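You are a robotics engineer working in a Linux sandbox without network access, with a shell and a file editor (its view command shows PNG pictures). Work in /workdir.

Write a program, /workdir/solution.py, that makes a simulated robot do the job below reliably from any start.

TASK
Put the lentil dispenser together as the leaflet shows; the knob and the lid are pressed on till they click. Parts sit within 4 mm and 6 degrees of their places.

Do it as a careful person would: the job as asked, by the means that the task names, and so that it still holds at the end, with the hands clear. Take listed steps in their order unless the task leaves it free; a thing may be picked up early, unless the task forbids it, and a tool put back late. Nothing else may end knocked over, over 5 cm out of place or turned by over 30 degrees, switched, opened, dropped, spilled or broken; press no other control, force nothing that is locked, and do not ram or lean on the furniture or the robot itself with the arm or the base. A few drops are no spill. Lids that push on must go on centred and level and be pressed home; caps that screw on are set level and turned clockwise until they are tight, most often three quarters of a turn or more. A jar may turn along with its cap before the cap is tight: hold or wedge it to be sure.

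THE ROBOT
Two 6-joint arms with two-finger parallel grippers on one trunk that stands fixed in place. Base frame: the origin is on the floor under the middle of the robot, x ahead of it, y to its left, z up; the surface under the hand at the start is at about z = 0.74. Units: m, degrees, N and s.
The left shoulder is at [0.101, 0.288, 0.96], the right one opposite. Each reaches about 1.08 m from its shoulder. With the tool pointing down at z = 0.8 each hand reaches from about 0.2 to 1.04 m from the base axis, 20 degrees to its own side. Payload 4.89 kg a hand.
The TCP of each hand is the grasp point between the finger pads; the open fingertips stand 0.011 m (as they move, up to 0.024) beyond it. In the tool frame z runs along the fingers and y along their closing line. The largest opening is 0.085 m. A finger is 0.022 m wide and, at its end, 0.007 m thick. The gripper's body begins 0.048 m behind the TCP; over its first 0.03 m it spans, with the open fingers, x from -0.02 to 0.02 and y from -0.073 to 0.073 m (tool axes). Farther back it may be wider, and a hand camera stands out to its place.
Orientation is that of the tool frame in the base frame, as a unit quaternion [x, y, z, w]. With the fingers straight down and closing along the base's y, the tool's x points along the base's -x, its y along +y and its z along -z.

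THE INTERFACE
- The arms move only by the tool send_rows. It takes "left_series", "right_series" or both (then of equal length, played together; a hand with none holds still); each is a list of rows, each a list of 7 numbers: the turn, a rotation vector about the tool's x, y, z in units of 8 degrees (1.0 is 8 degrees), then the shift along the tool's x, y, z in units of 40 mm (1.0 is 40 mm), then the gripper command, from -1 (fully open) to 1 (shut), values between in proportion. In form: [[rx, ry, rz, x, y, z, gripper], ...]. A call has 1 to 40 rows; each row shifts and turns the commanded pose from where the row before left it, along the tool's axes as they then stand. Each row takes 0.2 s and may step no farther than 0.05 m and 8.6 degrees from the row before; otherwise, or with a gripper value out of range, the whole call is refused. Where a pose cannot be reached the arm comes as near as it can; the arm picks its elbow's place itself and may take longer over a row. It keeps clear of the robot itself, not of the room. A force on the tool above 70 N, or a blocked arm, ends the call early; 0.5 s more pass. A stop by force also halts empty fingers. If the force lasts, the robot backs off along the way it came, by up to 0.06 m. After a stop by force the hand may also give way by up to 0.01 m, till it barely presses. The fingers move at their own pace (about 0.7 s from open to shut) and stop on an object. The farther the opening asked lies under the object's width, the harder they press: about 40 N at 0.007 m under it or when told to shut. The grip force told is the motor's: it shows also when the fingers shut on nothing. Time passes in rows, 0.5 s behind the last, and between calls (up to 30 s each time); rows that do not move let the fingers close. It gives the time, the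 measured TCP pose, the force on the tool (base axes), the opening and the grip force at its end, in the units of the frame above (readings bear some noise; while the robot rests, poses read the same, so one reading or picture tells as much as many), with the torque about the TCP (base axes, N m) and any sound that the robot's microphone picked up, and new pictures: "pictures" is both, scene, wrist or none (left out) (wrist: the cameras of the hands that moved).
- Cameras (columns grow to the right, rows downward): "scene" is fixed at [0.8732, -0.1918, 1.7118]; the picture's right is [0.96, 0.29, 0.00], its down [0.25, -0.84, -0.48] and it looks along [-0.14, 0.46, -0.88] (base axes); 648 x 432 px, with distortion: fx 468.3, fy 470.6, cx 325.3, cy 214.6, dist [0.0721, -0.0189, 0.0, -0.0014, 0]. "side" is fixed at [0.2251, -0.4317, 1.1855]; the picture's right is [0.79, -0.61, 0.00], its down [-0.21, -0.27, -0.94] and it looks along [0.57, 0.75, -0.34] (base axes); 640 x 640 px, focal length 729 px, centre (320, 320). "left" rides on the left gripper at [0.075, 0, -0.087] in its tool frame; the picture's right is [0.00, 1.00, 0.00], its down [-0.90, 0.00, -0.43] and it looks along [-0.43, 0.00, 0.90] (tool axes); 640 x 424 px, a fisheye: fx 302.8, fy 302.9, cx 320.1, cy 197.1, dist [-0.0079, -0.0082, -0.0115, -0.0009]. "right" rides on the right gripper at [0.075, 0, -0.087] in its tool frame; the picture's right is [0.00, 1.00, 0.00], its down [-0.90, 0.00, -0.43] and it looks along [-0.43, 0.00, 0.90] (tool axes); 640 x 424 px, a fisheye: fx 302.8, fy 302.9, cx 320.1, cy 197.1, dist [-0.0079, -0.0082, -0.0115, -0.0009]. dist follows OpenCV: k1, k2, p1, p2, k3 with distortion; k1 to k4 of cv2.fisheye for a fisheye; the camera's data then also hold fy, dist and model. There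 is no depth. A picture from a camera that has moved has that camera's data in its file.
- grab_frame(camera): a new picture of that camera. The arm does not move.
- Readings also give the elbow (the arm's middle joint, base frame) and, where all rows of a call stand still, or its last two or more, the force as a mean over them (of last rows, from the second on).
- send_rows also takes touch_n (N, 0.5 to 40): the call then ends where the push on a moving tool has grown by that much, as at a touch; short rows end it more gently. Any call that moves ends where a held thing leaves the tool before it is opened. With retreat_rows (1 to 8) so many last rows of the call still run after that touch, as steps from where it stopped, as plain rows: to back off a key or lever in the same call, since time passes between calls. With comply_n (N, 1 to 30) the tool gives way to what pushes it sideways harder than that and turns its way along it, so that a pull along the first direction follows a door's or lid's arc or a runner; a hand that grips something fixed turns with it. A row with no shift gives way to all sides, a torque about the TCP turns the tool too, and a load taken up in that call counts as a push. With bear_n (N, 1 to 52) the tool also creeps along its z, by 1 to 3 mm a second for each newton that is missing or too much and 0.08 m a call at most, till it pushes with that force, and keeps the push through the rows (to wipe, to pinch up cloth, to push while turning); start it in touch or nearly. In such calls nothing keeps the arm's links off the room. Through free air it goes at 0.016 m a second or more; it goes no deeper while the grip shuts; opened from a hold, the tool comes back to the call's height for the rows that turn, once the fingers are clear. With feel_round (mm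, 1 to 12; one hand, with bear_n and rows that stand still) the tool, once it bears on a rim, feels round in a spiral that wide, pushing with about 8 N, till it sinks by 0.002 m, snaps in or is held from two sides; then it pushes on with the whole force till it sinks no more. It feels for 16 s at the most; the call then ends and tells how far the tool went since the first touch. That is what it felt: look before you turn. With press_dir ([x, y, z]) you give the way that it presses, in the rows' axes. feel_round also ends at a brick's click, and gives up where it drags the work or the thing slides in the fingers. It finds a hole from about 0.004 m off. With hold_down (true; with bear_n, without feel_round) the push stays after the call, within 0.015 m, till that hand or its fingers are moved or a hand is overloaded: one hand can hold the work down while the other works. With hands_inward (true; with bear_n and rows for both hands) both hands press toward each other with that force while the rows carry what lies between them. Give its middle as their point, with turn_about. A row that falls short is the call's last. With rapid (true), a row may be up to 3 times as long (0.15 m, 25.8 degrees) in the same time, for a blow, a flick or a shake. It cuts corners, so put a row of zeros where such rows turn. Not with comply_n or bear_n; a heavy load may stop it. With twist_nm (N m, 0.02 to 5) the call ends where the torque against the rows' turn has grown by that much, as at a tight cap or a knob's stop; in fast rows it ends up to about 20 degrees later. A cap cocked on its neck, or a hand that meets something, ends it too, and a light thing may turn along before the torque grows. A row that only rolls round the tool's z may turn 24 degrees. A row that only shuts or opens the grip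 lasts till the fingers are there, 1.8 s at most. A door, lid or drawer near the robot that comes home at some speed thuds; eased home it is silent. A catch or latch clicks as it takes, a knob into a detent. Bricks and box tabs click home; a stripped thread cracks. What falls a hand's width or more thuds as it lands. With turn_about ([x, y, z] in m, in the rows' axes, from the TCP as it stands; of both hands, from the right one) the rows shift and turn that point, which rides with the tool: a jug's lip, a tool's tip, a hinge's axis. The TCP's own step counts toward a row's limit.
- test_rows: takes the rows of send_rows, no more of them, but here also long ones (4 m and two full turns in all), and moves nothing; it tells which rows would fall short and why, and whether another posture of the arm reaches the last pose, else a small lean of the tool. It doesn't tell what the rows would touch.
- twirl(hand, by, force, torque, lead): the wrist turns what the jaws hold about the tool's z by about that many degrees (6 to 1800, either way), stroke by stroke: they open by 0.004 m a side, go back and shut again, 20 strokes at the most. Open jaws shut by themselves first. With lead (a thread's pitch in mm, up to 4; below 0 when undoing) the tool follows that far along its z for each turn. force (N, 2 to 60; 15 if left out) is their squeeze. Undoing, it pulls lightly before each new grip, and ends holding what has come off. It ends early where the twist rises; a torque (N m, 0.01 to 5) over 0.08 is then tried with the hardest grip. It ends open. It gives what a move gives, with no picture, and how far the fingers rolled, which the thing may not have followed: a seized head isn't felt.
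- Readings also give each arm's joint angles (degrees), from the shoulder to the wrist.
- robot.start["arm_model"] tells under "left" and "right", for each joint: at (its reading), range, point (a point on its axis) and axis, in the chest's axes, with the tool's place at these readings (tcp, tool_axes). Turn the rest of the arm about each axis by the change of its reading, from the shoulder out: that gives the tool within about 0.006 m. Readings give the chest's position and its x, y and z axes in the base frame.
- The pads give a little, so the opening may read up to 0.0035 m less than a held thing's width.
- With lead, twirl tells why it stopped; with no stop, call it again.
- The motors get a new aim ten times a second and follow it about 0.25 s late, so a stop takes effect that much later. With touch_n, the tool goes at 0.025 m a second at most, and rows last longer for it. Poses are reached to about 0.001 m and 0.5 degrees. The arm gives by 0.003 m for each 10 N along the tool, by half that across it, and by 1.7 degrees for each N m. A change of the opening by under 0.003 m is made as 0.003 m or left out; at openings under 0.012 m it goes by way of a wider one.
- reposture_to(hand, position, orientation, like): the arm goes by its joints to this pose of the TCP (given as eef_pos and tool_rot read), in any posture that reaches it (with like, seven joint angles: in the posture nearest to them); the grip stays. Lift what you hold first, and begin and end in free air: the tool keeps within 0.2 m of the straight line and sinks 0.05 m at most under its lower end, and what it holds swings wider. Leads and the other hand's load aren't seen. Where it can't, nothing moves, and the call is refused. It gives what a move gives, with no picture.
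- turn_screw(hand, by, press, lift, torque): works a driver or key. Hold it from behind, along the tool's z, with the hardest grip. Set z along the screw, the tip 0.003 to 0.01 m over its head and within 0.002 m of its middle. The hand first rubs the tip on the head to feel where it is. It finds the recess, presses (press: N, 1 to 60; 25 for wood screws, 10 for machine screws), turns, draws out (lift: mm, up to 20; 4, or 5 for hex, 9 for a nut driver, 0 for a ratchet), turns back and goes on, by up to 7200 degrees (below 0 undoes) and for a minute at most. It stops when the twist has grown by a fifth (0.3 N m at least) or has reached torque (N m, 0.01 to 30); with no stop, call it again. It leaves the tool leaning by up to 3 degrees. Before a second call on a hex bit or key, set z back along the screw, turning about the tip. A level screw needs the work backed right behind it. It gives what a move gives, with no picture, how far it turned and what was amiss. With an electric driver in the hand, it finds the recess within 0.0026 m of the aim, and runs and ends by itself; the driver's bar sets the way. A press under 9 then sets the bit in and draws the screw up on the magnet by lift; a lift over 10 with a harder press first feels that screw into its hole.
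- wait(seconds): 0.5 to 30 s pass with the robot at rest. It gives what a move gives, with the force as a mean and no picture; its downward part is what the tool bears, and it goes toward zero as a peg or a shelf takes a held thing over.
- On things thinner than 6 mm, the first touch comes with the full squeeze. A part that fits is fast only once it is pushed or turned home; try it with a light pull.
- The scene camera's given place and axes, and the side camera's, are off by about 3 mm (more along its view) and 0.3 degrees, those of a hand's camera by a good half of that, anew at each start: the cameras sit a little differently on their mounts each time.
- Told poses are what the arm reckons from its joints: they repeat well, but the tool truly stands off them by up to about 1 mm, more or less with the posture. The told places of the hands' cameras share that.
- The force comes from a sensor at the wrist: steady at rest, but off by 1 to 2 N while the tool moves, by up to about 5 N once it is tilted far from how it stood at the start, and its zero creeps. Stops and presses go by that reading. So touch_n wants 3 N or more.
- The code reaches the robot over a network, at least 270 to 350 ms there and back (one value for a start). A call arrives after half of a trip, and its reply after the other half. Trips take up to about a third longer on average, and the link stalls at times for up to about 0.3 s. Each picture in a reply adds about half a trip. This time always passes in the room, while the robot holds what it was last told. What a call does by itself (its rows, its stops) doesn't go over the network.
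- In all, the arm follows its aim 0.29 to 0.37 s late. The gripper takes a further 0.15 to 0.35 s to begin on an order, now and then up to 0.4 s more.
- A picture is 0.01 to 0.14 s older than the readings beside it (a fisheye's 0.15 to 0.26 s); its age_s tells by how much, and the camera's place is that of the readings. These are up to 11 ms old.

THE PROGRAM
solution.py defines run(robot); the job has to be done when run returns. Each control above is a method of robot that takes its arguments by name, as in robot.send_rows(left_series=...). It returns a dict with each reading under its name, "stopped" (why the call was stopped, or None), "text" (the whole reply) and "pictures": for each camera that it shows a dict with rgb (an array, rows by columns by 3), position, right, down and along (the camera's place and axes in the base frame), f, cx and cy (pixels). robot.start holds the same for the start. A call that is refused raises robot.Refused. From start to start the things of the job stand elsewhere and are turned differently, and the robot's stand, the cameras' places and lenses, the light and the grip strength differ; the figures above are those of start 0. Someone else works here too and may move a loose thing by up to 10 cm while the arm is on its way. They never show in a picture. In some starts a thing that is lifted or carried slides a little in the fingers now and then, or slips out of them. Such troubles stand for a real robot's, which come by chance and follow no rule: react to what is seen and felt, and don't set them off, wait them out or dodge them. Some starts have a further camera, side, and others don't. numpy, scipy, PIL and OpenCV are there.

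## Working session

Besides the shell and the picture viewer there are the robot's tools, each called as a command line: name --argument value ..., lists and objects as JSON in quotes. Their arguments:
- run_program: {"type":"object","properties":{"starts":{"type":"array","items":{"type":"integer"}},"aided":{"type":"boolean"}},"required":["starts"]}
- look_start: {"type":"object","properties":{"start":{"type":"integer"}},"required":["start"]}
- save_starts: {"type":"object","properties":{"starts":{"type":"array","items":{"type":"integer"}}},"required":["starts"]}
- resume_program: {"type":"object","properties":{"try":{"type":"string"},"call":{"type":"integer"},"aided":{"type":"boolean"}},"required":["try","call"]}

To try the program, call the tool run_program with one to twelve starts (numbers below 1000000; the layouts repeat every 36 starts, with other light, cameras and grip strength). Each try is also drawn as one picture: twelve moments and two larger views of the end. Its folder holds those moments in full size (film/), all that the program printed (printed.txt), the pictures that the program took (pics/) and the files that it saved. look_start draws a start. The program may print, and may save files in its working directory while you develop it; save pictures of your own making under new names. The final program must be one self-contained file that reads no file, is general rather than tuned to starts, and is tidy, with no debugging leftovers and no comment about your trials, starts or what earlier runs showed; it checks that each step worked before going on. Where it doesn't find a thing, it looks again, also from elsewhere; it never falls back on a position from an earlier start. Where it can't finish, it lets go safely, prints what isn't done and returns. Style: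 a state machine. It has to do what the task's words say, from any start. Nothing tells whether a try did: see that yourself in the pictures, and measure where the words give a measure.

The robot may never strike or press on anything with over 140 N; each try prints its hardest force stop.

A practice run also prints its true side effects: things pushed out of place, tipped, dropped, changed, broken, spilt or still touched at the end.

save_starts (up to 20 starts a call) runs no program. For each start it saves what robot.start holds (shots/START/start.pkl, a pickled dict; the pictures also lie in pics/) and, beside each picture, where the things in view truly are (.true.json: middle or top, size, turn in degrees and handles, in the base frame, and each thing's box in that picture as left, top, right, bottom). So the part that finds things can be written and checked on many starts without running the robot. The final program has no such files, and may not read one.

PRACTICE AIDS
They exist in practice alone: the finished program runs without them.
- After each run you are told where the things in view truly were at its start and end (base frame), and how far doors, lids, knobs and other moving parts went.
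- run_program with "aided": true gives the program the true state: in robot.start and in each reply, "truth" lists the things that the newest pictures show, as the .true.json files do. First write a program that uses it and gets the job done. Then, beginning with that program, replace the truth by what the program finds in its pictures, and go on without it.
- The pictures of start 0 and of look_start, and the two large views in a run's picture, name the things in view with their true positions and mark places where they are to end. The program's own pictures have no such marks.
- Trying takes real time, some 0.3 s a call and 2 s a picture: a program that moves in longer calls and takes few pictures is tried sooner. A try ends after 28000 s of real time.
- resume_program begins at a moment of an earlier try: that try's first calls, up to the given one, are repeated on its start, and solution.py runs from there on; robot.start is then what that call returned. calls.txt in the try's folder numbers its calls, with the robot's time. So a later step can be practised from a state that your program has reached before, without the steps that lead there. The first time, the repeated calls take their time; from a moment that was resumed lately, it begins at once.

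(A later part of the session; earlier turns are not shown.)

```bash
cd /workdir; wc -l src/*.py
```

```text
  102 src/a_base.py
  371 src/b_shapes.py
  168 src/c_arm.py
  370 src/d_vision.py
  183 src/e_world.py
  324 src/f_plan.py
  433 src/g_job.py
 1951 total
```

```bash
cd /workdir; cat src/a_base.py src/b_shapes.py
```

```text
"""Assembles the lentil dispenser in the order of its leaflet.

The parts are found by matching their 3-D shapes to the hand cameras' pictures.
Grasps and paths are planned against those shapes, and a state machine takes
each part through look, grasp, carry, seat and check.
"""
import re
from collections import Counter
from copy import copy
from dataclasses import dataclass, field
from functools import cached_property, lru_cache
from itertools import islice, product, starmap

import cv2
import numpy as np
from scipy.spatial.transform import Rotation
from scipy.stats import qmc

MM = 0.001
X, Y, Z = np.eye(3)


# ---------------------------------------------------------------- geometry

def dot(a, b):
    return np.einsum('...i,...i->...', a, b)


def norm(v):
    return np.sqrt(dot(v, v))


def unit(v):
    return v / np.maximum(norm(v), 1e-12)[..., None]


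def pose(position=(0, 0, 0), rotation=np.eye(3)):
    T = np.eye(4)
    T[:3, :3], T[:3, 3] = rotation, position
    return T


def shift(x=0.0, y=0.0, z=0.0):
    return pose((x, y, z))


def turn(axis, degrees):
    return pose(rotation=Rotation.from_rotvec(np.radians(degrees) * unit(np.asarray(axis, float))).as_matrix())


def inverse(T):
    return pose(-T[:3, :3].T @ T[:3, 3], T[:3, :3].T)


def apply(T, points):
    return np.asarray(points) @ T[:3, :3].T + T[:3, 3]


def moved(T, step):
    """T shifted by a step given in the base frame."""
    return pose(T[:3, 3] + step, T[:3, :3])


def twisted(T, twist):
    """T shifted and turned along its own axes; twist is (x, y, z, rx, ry, rz) in m and rad."""
    return T @ pose(twist[:3], Rotation.from_rotvec(twist[3:]).as_matrix())


def twist_between(A, B):
    D = inverse(A) @ B
    return np.r_[D[:3, 3], Rotation.from_matrix(D[:3, :3]).as_rotvec()]


def distance(A, B):
    return float(norm(A[:3, 3] - B[:3, 3]))


def angle(A, B):
    return float(np.degrees(norm(twist_between(A, B)[3:])))


def angle_between(a, b):
    return float(np.degrees(np.arccos(np.clip(unit(a) @ unit(b), -1, 1))))


def heading(v):
    return float(np.degrees(np.arctan2(v[1], v[0])))


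def align(a, b):
    """The least turn that takes direction a to direction b."""
    axis = np.cross(a, b)
    return turn(axis if norm(axis) > 1e-9 else np.cross(a, [0.6, 0.64, 0.48]), angle_between(a, b))


def spread(x, y, z, rx, ry, rz):
    """Standard deviations of a pose, from mm and degrees."""
    return np.r_[np.array([x, y, z]) * MM, np.radians([rx, ry, rz])]


def wrapped(degrees):
    return (degrees + 180) % 360 - 180


# ------------------------------------------------- shapes (sizes are in mm)

def rect(width, depth, z, radius=0.0, x=0.0, y=0.0):
    """A ring of points round a rectangle, counter-clockwise, its corners rounded if asked."""
    points = []
    for k, (sx, sy) in enumerate(((1, 1), (-1, 1), (-1, -1), (1, -1))):
        for a in np.radians(90 * k + np.linspace(0, 90, 5)) if radius else [0.0]:
            points.append((x + sx * (width / 2 - radius) + radius * np.cos(a),
                           y + sy * (depth / 2 - radius) + radius * np.sin(a), z))
    return np.array(points)


def squares(*levels, x=0.0):
    return [rect(width, width, z, x=x) for width, z in levels]


def circles(*levels, count=32):
    a = np.arange(count) * 2 * np.pi / count
    return [np.c_[r * np.cos(a), r * np.sin(a), np.full(count, z)] for r, z in levels]


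def doubled(half):
    """A ring from one half of it."""
    return np.vstack([half, np.multiply(half, (-1, -1, 1))])


def solid(*rings):
    """The skin through these rings, closed at both ends."""
    first, last = (np.tile(ring.mean(0), (len(ring), 1)) for ring in (rings[0], rings[-1]))
    return [first, *rings, last]


def tube(*rings):
    return [*rings, rings[0]]


class Mesh:
    """Faces and edges of skins, each a list of rings that runs up the outside and down the inside."""

    def __init__(self, skins, clear=()):
        quads, edges, beside = [], [], []
        for index, skin in enumerate([*skins, *clear]):
            a = np.array(skin) * MM
            b = np.roll(a, -1, axis=1)
            quad = np.stack([a[:-1], b[:-1], b[1:], a[1:]], axis=2)
            normal = unit(np.cross(quad[:, :, 2] - quad[:, :, 0], quad[:, :, 3] - quad[:, :, 1]) * 1e6)
            for i in range(0 if np.allclose(a[0], a[-1]) else 1, len(a) - 1):
                edges.append(np.stack([a[i], b[i]], axis=1))
                beside.append(np.stack([normal[i - 1], normal[i]], axis=1))
            edges.append(np.stack([a[:-1], a[1:]], axis=2).reshape(-1, 2, 3))
            beside.append(np.stack([np.roll(normal, 1, axis=1), normal], axis=2).reshape(-1, 2, 3))
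            if index < len(skins):
                quads.append(quad.reshape(-1, 4, 3))
        quads, edges, beside = np.vstack(quads), np.vstack(edges), np.vstack(beside)
        triangles = np.vstack([quads[:, [0, 1, 2]], quads[:, [0, 2, 3]]])
        area = norm(np.cross(triangles[:, 1] - triangles[:, 0], triangles[:, 2] - triangles[:, 0]))
        self.triangles = triangles[area > 1e-10]
        real = (norm(edges[:, 1] - edges[:, 0]) > 0.8 * MM) & (norm(beside).min(1) > 0.5)
        self.edges, self.beside = edges[real], beside[real]
        self.crease = dot(self.beside[:, 0], self.beside[:, 1]) < 0.88
        self.corners = np.unique(self.edges.reshape(-1, 3), axis=0)
        self.centre = (self.corners.min(0) + self.corners.max(0)) / 2
        self.radius = norm(self.corners - self.centre).max()

    def depth(self, eye, points):
        """For the ray from the eye to each point, the share of it that lies before the first face."""
        a, b, c = np.moveaxis(self.triangles - eye, 1, 0)
        duals = np.stack([np.cross(b, c), np.cross(c, a), np.cross(a, b)])
        volume = dot(a, duals[0])
        facing = volume < -1e-13
        duals = (duals[:, facing] / volume[facing, None]).astype(np.float32)
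        u, v, w = (points - eye).astype(np.float32) @ duals.transpose(0, 2, 1)
        return 1 / np.where((u >= 0) & (v >= 0) & (w >= 0), u + v + w, 0).max(1, initial=1e-9)

    def hides(self, eye, points):
        return (1 - self.depth(eye, points)) * norm(points - eye) > 0.4 * MM

    def contour(self, eye, step):
        """Points, a step apart, and directions of the edges that show from the eye."""
        facing = dot(self.beside, (eye - self.edges[:, 0])[:, None]) > 0
        edges = self.edges[(facing[:, 0] != facing[:, 1]) | (self.crease & facing[:, 0])]
        along = edges[:, 1] - edges[:, 0]
        ends = np.cumsum(norm(along))
        marks = np.arange(step / 2, ends[-1], step)
        k = np.searchsorted(ends, marks)
        directions = unit(along[k])
        points = edges[k, 1] - directions * (ends[k] - marks)[:, None]
        shown = ~self.hides(eye, points)
        return points[shown], directions[shown]


class Blocks:
    """Boxes with rounded upright edges: the stand-ins for things when room is checked."""

    def __init__(self, frames, sizes):
        self.frames, self.sizes = np.reshape(frames, (-1, 4, 4)), np.reshape(sizes, (-1, 4))

    def __add__(self, other):
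        return Blocks(np.vstack([self.frames, other.frames]), np.vstack([self.sizes, other.sizes]))

    def at(self, T):
        return Blocks(T @ self.frames, self.sizes)

    def grown(self, by):
        return Blocks(self.frames, self.sizes + by)

    def gaps(self, points, which=slice(None)):
        """The distance from each block to each point, below zero inside."""
        frames, sizes = self.frames[which], self.sizes[which, None]
        q = np.abs((points - frames[:, None, :3, 3]) @ frames[:, :3, :3]) - sizes[..., :3]
        rounding = sizes[..., 3]
        return outside(outside(q[..., 0] + rounding, q[..., 1] + rounding) - rounding, q[..., 2])

    def room(self, points, enough=0.03):
        """The least distance to any of the points, up to what is enough."""
        low, high = points.min(0), points.max(0)
        near = self.gaps((low + high)[None] / 2)[:, 0] < norm(high - low) / 2 + enough
        return float(self.gaps(points, near).min(initial=enough))

    def surface(self, step):
        """Points all over the blocks, about a step apart."""
        clouds = []
        for frame, size in zip(self.frames, self.sizes):
            half, rounding = size[:3], size[3]
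            grid = np.stack(np.meshgrid(*(np.linspace(-h, h, int(2 * h / step) + 2) for h in half)), -1)
            points = grid[(np.abs(grid) > half - 1e-9).any(-1)]
            core = np.clip(points[:, :2], rounding - half[:2], half[:2] - rounding)
            rim = points[:, :2] - core
            points[:, :2] = core + unit(rim) * np.minimum(norm(rim), rounding)[:, None]
            clouds.append(apply(frame, points))
        return np.vstack(clouds)

    def mesh(self):
        return Mesh([solid(*(apply(frame, rect(2 * x, 2 * y, z)) / MM for z in (-h, h)))
                     for frame, (x, y, h, _) in zip(self.frames, self.sizes)])


def outside(a, b):
    return np.hypot(np.maximum(a, 0), np.maximum(b, 0)) + np.minimum(np.maximum(a, b), 0)


def block(width, depth, low, high, radius=0.0, x=0.0, y=0.0):
    return Blocks(shift(x * MM, y * MM, (low + high) / 2 * MM),
                  np.array([width / 2, depth / 2, (high - low) / 2, radius]) * MM)


def drum(radius, low, high):
    return block(2 * radius, 2 * radius, low, high, radius)


def pair(blocks):
    return blocks + blocks.at(turn(Z, 180))


def spins(count):
    return np.array([turn(Z, 360 * k / count) for k in range(count)])


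@dataclass
class Pinch:
    """A way to hold a part: the point between the pads, their line, and how far the tips reach past it."""
    point: tuple
    line: np.ndarray
    width: float
    depths: tuple
    cost: float = 0.0


@dataclass(eq=False)
class Shape:
    mesh: Mesh
    blocks: Blocks
    tone: str
    ups: tuple = (Z,)           # the directions in the part that can point up when it rests
    turns: np.ndarray = field(default_factory=lambda: spins(1))     # the motions that leave it looking the same
    pinches: tuple = ()
    doubles: tuple = ()         # the motions that leave it looking nearly the same

    @cached_property
    def points(self):
        return self.blocks.surface(8 * MM)

    def resting(self, up):
        """Its pose on the plane z = 0 with this direction up, its middle over the origin."""
        T = align(up, Z)
        x, y, _ = apply(T, self.mesh.centre)
        return shift(-x, -y, -apply(T, self.mesh.corners)[:, 2].min()) @ T


def foot_shape():
    skins = [solid(rect(152, 116, 0, 14), rect(152, 116, 13.5, 14))]
    for side in (1, -1):
        skins.append(solid(*squares((22, 13.5), (22, 32), (14.6, 32), (10.8, 29.3), (10.8, 14), x=58 * side)))
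        skins.append(solid(rect(60, 2.5, 13.5, y=43.7 * side), rect(60, 2.5, 17.5, y=43.7 * side)))
    blocks = block(152, 116, 0, 14, 14) + pair(block(22, 22, 14, 32, x=58) + block(60, 2.5, 14, 17.5, y=43.7))
    return Shape(Mesh(skins), blocks, 'pale', (Z,), spins(2), (Pinch((58, 0, 26), X, 22, (10,)),))


def tray_shape():
    dish = solid(rect(91, 78.6, 0, 6), rect(92, 80, 13, 6), rect(86, 74, 13, 3), rect(85, 73, 4, 3))
    ring = tube(*circles((28.5, 4), (28.5, 6.6), (27.8, 6.6), (26, 4)))
    return Shape(Mesh([dish, ring]), block(92, 80, 0, 13, 6), 'dark', (Z, -Z), spins(2),
                 (Pinch((0, 0, 9), Y, 80, (3.5, 0)),))


def cup_shape():
    mesh = Mesh([solid(*circles((23.4, 0), (27, 42), (25, 42), (21.6, 2)))])
    return Shape(mesh, drum(25.2, 0, 21) + drum(27, 21, 42), 'steel', (Z, -Z, X - 0.086 * Z), spins(24),
                 (Pinch((0, 0, 36), Y, 54, (12, 6)), Pinch((0, 0, 24), Y, 52, (10,), 2.0)))


def post_shape():
    mesh = Mesh([solid(*squares((7.6, 0), (10, 1.2), (10, 82.8), (7.6, 84)))])
    turns = np.vstack([spins(4), spins(4) @ shift(z=84 * MM) @ turn(X, 180)])
    return Shape(mesh, block(10, 10, 0, 84), 'steel', (Z, X), turns,
                 (Pinch((0, 0, 68), Y, 10, (12,)), Pinch((0, 0, 58), Y, 10, (3, -1.5), 1.0)))


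def bridge_shape():
    def outline(z):
        return doubled([(x, y, z) for x, y in ((31.6, -31.6), (31.6, -12.6), (70, -12.6),
                                               (70, 12.6), (31.6, 12.6), (31.6, 31.6))])

    def window(width, z):
        return doubled([(width / 2, y, z) for y in (-width / 2, -12, -11, 11, 12, width / 2)])

    skins = [tube(outline(14), outline(20), window(48, 20), window(45.2, 18.5), window(45.2, 14))]
    for side in (1, -1):
        skins.append(solid(*squares((10.8, 13.9), (10.8, 2.7), (14.6, 0), (22, 0), (22, 14), x=58 * side)))
    blocks = block(63.3, 63.3, 14, 20) + block(140, 25.2, 14, 20) + pair(block(22, 22, 0, 14, x=58))
    return Shape(Mesh(skins), blocks, 'pale', (Z, -Z, Y + 0.9 * Z), spins(2),
                 (Pinch((0, 0, 17), Y, 63.3, (8, 4)), Pinch((0, 30, 17), X, 63.3, (7, 3, 0), 1.5),
                  Pinch((50, 0, 17), Y, 25.2, (8, 4), 1.5)))


def housing_shape():
    def wall(width, z=None):
        slotted = ((-width / 2, 62), (-7.35, 62), (-4.42, 57), (-4.4, 34.8),
                   (4.4, 34.8), (4.42, 57), (7.35, 62), (width / 2, 62))
        return doubled([(x, -width / 2, top if z is None else z) for x, top in slotted])

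    mesh = Mesh([tube(wall(40, 0), wall(44.6, 2.5), wall(44.6, 12), wall(56, 12), wall(56),
                      wall(50), wall(50, 14), wall(38, 14), wall(38, 0))])
    return Shape(mesh, block(44.6, 44.6, 0, 12) + block(56, 56, 12, 62), 'steel', (Z, -Z, X, Y), spins(2),
                 (Pinch((0, 0, 48), X, 56, (12,)), Pinch((0, 0, 48), Y, 56, (12,), 0.3),
                  Pinch((0, 0, 34), X, 56, (4, -8), 1.0), Pinch((0, 0, 34), Y, 56, (4, -8), 1.3)), doubles=(turn(Z, 90),))


def wheel_shape():
    def star(z):
        paddle = np.array([(6.7, -1.15, z), (20.8, -1.15, z), (20.8, 1.15, z), (6.7, 1.15, z)])
        return np.vstack([apply(T, paddle) for T in spins(6)])

    axle = circles((3, -38), (4, -37), (4, 23), (7.3, 23), (7.3, 25.8), (4, 25.8), (4, 37), (3, 38), count=16)
    return Shape(Mesh([solid(star(-29.1), star(16.6)), solid(*axle)]), drum(19, -29, 17) + drum(4, -38, 38),
                 'red', (Y,), spins(6), (Pinch((0, 0, 0), Z, 76, (9,)),),
                 doubles=(shift(z=-12.5 * MM) @ turn(X, 180),))


def knob_shape():
    mesh = Mesh([solid(*circles((4.2, 14), (4.2, 2), (5.5, 0), (13.4, 0), (13.4, 19.2), (12.6, 20), count=24))])
    return Shape(mesh, drum(14, 0, 20), 'dark', (Z, -Z, X), spins(24),
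                 (Pinch((0, 0, 15), Y, 27.5, (5, 2)), Pinch((0, 0, 5), Y, 27.5, (5, 2), 1.0)))


def canister_shape():
    base = tube(rect(67.5, 67.5, 0, 6), rect(67.5, 67.5, 8, 6), rect(76.6, 76.6, 8, 13), rect(76.6, 76.6, 10.4, 13),
                *(rect(width, width, z, 0.01) for width, z in ((47.4, 10.4), (47.4, 8), (57, 8), (61, 0))))
    walls = [rect(76, 76, 10.4, 12.5), rect(76, 76, 76, 12.5), rect(72, 72, 76, 10.5), rect(72, 72, 10.4, 10.5)]
    return Shape(Mesh([base], [walls]), block(67.5, 67.5, 0, 8, 6) + block(76, 76, 8, 76, 12), 'clear',
                 (Z, -Z, X), spins(4), (Pinch((0, 0, 62), Y, 76, (10,)), Pinch((0, 0, 40), Y, 76, (-12,), 1.0)))


def lid_shape():
    plate = solid(rect(67, 67, 0, 6), rect(71, 71, 2, 7), rect(71, 71, 6, 7), rect(77, 77, 6, 9), rect(77, 77, 9, 9))
    handle = solid(*circles((12, 9), (12, 26), (11, 27), count=24))
    return Shape(Mesh([plate, handle]), block(71, 71, 0, 6, 7) + block(77, 77, 6, 9, 9) + drum(12, 9, 27), 'dark',
                 (Z, -Z), spins(4), tuple(Pinch((0, 0, 21), T[:3, 1], 24, (8, 4)) for T in spins(16)[:4]))


def board_shape():
    skins, blocks = [solid(rect(300, 770, -16, 7), rect(300, 770, 0, 7))], block(300, 770, -16, 0)
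    for place in HOLDERS:
        x, y, _ = place[:3, 3] / MM
        levels = (21.6, 0), (21.6, 20.6), (14.4, 20.6), (10.8, 18), (10.8, 1)
        skins.append(solid(*(rect(width, width, z, x=x, y=y) for width, z in levels)))
        blocks += block(22, 22, 0, 21, x=x, y=y)
    return Shape(Mesh(skins), blocks, 'wood')


def leaflet_shape():
    """The sheet on its easel, from the middle of its lower edge."""
    sheet = [apply(SHEET_LEAN, ring) for ring in solid(rect(2, 420, 0, x=1), rect(2, 420, 302, x=1))]
    return Shape(Mesh([sheet]), block(30, 420, 0, 305, x=13).at(SHEET_LEAN) + block(170, 420, 0, 20, x=85), 'pale')


def pads_shape():
    """The finger pads of the open gripper, in the tool frame: rubber on a grey backing."""
    def outline(y):
        return apply(turn(X, 90), np.vstack([rect(21, 37, y, 4.1, y=-7.7)[:10], rect(21, 37, y, y=-7.5)[2:]]))

    layers = [solid(outline(inner), outline(outer)) for inner, outer in ((42.8, 44.2), (44.21, 49.8))]
    return Shape(Mesh([[apply(T, ring) for ring in layer] for T in spins(2) for layer in layers]), None, 'steel')


SHEET_LEAN = turn(Y, 28.5)
HOLDERS = [shift(-75 * MM, y * MM) for y in (135, 195)]     # where the board has sockets for the loose posts
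BOARD, LEAFLET, PADS = board_shape(), leaflet_shape(), pads_shape()
SHAPES = dict(foot=foot_shape(), tray=tray_shape(), cup=cup_shape(), post=post_shape(), bridge=bridge_shape(),
              housing=housing_shape(), wheel=wheel_shape(), knob=knob_shape(), canister=canister_shape(),
              lid=lid_shape())



@dataclass
class Seat:
    """Where a part belongs: on which part, how it lies there, and the way that it goes in."""
    carrier: str
    place: np.ndarray           # its pose in the carrier's frame
    travel: float               # how far it sinks in, in mm
    way: tuple = (0, 0, -1)     # in the carrier's frame
    clicks: bool = False


SEATS = {       # in the leaflet's order; the knob's side is -y
    'tray': Seat('foot', shift(z=14 * MM), 18),
    'cup': Seat('tray', shift(z=4 * MM), 9),
    'first post': Seat('foot', shift(-58 * MM, 0, 14 * MM), 18),
    'second post': Seat('foot', shift(58 * MM, 0, 14 * MM), 18),
    'bridge': Seat('foot', shift(z=84 * MM), 14),
    'housing': Seat('bridge', shift(z=8 * MM), 12),
    'wheel': Seat('housing', shift(0, -6.2 * MM, 39 * MM) @ turn(X, 90), 44),
    'knob': Seat('housing', shift(0, -30.5 * MM, 39 * MM) @ turn(X, 90), 14, (0, 1, 0), clicks=True),
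    'canister': Seat('housing', shift(z=54 * MM), 8),
    'lid': Seat('canister', shift(z=70 * MM), 6, clicks=True),
}

OPEN = 85 * MM


def finger_swing(gap):
    """The angle of the parallel links that carry a finger."""
    return np.degrees(np.arcsin((gap / MM / 2 - 5) / 57.15))


def tip_reach(gap):
    """How far the fingertips stand beyond the TCP: they swing forward as they close."""
    return (57.15 * np.cos(np.radians(finger_swing(gap))) - 32.1) * MM


@lru_cache(maxsize=None)
def gripper(gap_mm):
    """The gripper at this opening, in the tool frame: its blocks, points all over it, and its mesh."""
    h, e, swing = gap_mm / 2, tip_reach(gap_mm * MM) / MM, turn(X, -finger_swing(gap_mm * MM))
    pads = pair(block(22, 38, h, h + 7.5, 4, y=e - 19).at(turn(X, 90)))
    links = pair(block(16, 13, e - 50, e - 18, y=h + 8.5) + block(26, 28, e - 60, e - 42, y=h + 17)
                 + block(39, 13, -6, 63).at(shift(0, 12.7 * MM, -79 * MM) @ swing)
                 + block(28, 13, -12, 63).at(shift(0, 30.6 * MM, -86 * MM) @ swing))
    palm = block(40, 76, -95, -55) + drum(38, -142, -65)
    drive = pair(block(28, 36, -100, -70, y=55))
    camera = block(46, 44, -124, -76, x=81) + block(30, 30, -142, -110, x=50) + block(30, 30, -155, -125, x=-50)
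    wrist = drum(45, -300, -142)
    points = np.vstack([pads.surface(4 * MM), links.surface(8 * MM), (palm + drive + camera).surface(12 * MM),
                        wrist.surface(25 * MM)])
    return pads + links + palm + drive + camera + wrist, points, (pads + links + palm + drive).mesh()


def gripper_at(gap):
    return gripper(int(round(gap / MM)))
```

```bash
cd /workdir; cat src/c_arm.py
```

```text
# -------------------------------------------------------------------- arms

DOWN = pose(rotation=np.diag([-1.0, 1.0, -1.0]))
UPPER_ARM, FOREARM = 0.425, 0.392


class Trouble(Exception):
    """A step did not come off; the text says what was seen or felt."""


class Dropped(Trouble):
    pass


def tool_pose(position, yaw, lean=0.0):
    """The tool pointing down, its camera looking toward the heading yaw, its tip leaning on that way."""
    return pose(position) @ turn(Z, yaw) @ turn(Y, -lean) @ DOWN


def between(A, B, shares, laps=0):
    """Tool poses on the straight way from A to B, with lean and yaw changing evenly."""
    leans, yaws = [], []
    for T in (A, B):
        lean = align(-Z, T[:3, 2])
        leans.append(Rotation.from_matrix(lean[:3, :3]).as_rotvec())
        yaws.append(heading((lean.T @ T @ DOWN)[:3, 0]))
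    s = np.asarray(shares)[:, None]
    yaw = yaws[0] + s * (wrapped(yaws[1] - yaws[0]) + 360 * laps)
    rotations = Rotation.from_rotvec((1 - s) * leans[0] + s * leans[1]) * Rotation.from_rotvec(np.radians(yaw) * Z)
    poses = np.tile(np.eye(4), (len(s), 1, 1))
    poses[:, :3, :3] = rotations.as_matrix() @ DOWN[:3, :3]
    poses[:, :3, 3] = (1 - s) * A[:3, 3] + s * B[:3, 3]
    return poses


def strides(A, B, step, degrees, laps=0):
    """How many strides of at most this length and turn the way from A to B takes."""
    way = between(A, B, np.linspace(0, 1, 9), laps)
    turned = 8 * max(angle(a, b) for a, b in zip(way, way[1:]))
    return max(distance(A, B) / step, turned / degrees)


def line(A, B, step, degrees=5.0, laps=0):
    count = max(1, int(np.ceil(strides(A, B, step, degrees, laps))))
    return between(A, B, np.arange(1, count + 1) / count, laps)


def glide(A, B, step=0.04, laps=0):
    """Poses for the rows from A to B, starting and ending gently so that corners are not cut."""
    needed = strides(A, B, step, 8.0, laps)
    for count in range(1, 200):
        paces = np.minimum(1, 0.35 * np.minimum(np.arange(count) + 1, count - np.arange(count)))
        if paces.sum() >= needed:
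            return between(A, B, np.cumsum(paces) / paces.sum(), laps)


@dataclass
class Posture:
    """What an arm needs for a batch of tool poses."""
    slack: np.ndarray           # reach to spare in m, below zero out of reach or beyond a joint's range
    roll: np.ndarray            # the last joint's angle
    knuckles: np.ndarray        # the middles of the wrist joints and of the forearm


class Arm:
    def __init__(self, robot, side):
        self.robot, self.side = robot, side
        self.sign = 1 if side == 'left' else -1
        self.base = np.array([0.06, 0.42 * self.sign, 0.96])
        self.rest = tool_pose((0.5, 0.6 if side == 'left' else -0.3, 1.05), 0)
        self.mount = np.zeros(3)        # how the camera sits off its told place
        self.clicked = False
        self.read(robot.start)
        self.aim, self.opening = self.tool, OPEN

    def read(self, reply):
        def reading(name):
            return reply.get(f'{self.side}_{name}')

        self.tool = pose(reading('eef_pos'), Rotation.from_quat(reading('tool_rot')).as_matrix())
        self.gap = reading('finger_gap')
        mean = reading('mean force')
        self.force = np.array(reading('contact_force') if mean is None else mean, float)

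    def posture(self, tools):
        """Inverse kinematics with the elbow up."""
        tools = np.reshape(tools, (-1, 4, 4))
        x, z = tools[:, :3, 0], tools[:, :3, 2]
        wrist = tools[:, :3, 3] - 0.242 * z
        reach = wrist - self.base
        pan = np.arctan2(reach[:, 1], reach[:, 0]) + self.sign * np.arcsin(0.134 / np.maximum(norm(reach[:, :2]), 0.2))
        ahead = np.c_[np.cos(pan), np.sin(pan), np.zeros_like(pan)]
        across = np.cross(Z, ahead)
        link = unit(np.cross(z, across))
        inner = wrist - 0.1 * link
        span = np.hypot(dot(inner - self.base, ahead), inner[:, 2] - self.base[2])
        roll = np.degrees(np.arctan2(dot(np.cross(-link, x), z), dot(-link, x)))
        fine = (np.abs(roll) < 170) & (np.abs(dot(z, across)) < 0.85) & (z[:, 2] < 0.05) & (span > 0.25)
        slack = np.where(fine, UPPER_ARM + FOREARM - 0.008 - span, -1.0)
        forearm = inner + self.sign * 0.134 * across
        return Posture(slack, roll, np.stack([wrist, inner, forearm], axis=1))

    def rows(self, poses):
        rows, last = [], self.aim
        for T in poses:
            twist = twist_between(last, T)
            rows.append([*(np.degrees(twist[3:]) / 8), *(twist[:3] / 0.04), 1 - 2 * self.opening / OPEN])
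            last = T
        return np.clip(rows, -4, 4).tolist()

    def note(self, reply, poses, free):
        """Takes in a reply and keeps the commanded pose in step with the robot's."""
        self.read(reply)
        self.aim = poses[-1]
        if reply['stopped'] or free and (distance(self.aim, self.tool) > 3 * MM or angle(self.aim, self.tool) > 1.5):
            self.aim = self.tool
        elif free:
            self.aim = twisted(self.aim, 0.4 * twist_between(self.aim, self.tool))

    def follow(self, poses, free=True, **options):
        """Goes through the poses, a row each; tells whether a touch ended the way."""
        for first in range(0, len(poses), 40):
            last = first + 40 >= len(poses)
            reply = send({self: poses[first:first + 40]}, free and last, **options)
            if reply['stopped']:
                return True
        return False

    def reach(self, goal):
        """Goes straight to a pose, and makes up for what the joints fall short of it."""
        self.follow([*glide(self.aim, goal, 0.02), goal])
        for _ in range(3):
            if distance(self.tool, goal) > 0.5 * MM or angle(self.tool, goal) > 0.4:
                self.follow([goal @ inverse(self.tool) @ self.aim] * 2, free=False)
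        if distance(self.tool, goal) > 3 * MM:
            raise Trouble(f'the {self.side} hand fell short of its aim')

    def feel(self, step, touch_n):
        """Goes by this step unless it meets something first; tells whether it did."""
        return self.follow(line(self.aim, moved(self.aim, step), 5 * MM), free=False, touch_n=touch_n)

    def steady_force(self):
        self.follow([self.aim] * 3, free=False)
        return self.force

    def set_gap(self, opening):
        self.opening = float(np.clip(opening, 0, OPEN))
        self.follow([self.aim] * 2, free=False)

    def look(self):
        return View(self.robot.grab_frame(camera=self.side)['pictures'][self.side], self)


def send(ways, free, **options):
    """One call of send_rows for the given arms' poses; raises where it ends other than by a sought touch."""
    robot = next(iter(ways)).robot
    reply = robot.send_rows(**{f'{arm.side}_series': arm.rows(poses) for arm, poses in ways.items()}, **options)
    for arm, poses in ways.items():
        arm.note(reply, poses, free)
        arm.clicked |= bool(re.search('heard:.*(snap|click)', reply['text']))
    why = reply['stopped']
    if why and 'left the tool' in why:
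        raise Dropped('the part left the fingers')
    if why and 'as was asked' not in why:
        raise Trouble(f'the arm was stopped: {why}')
    return reply
```

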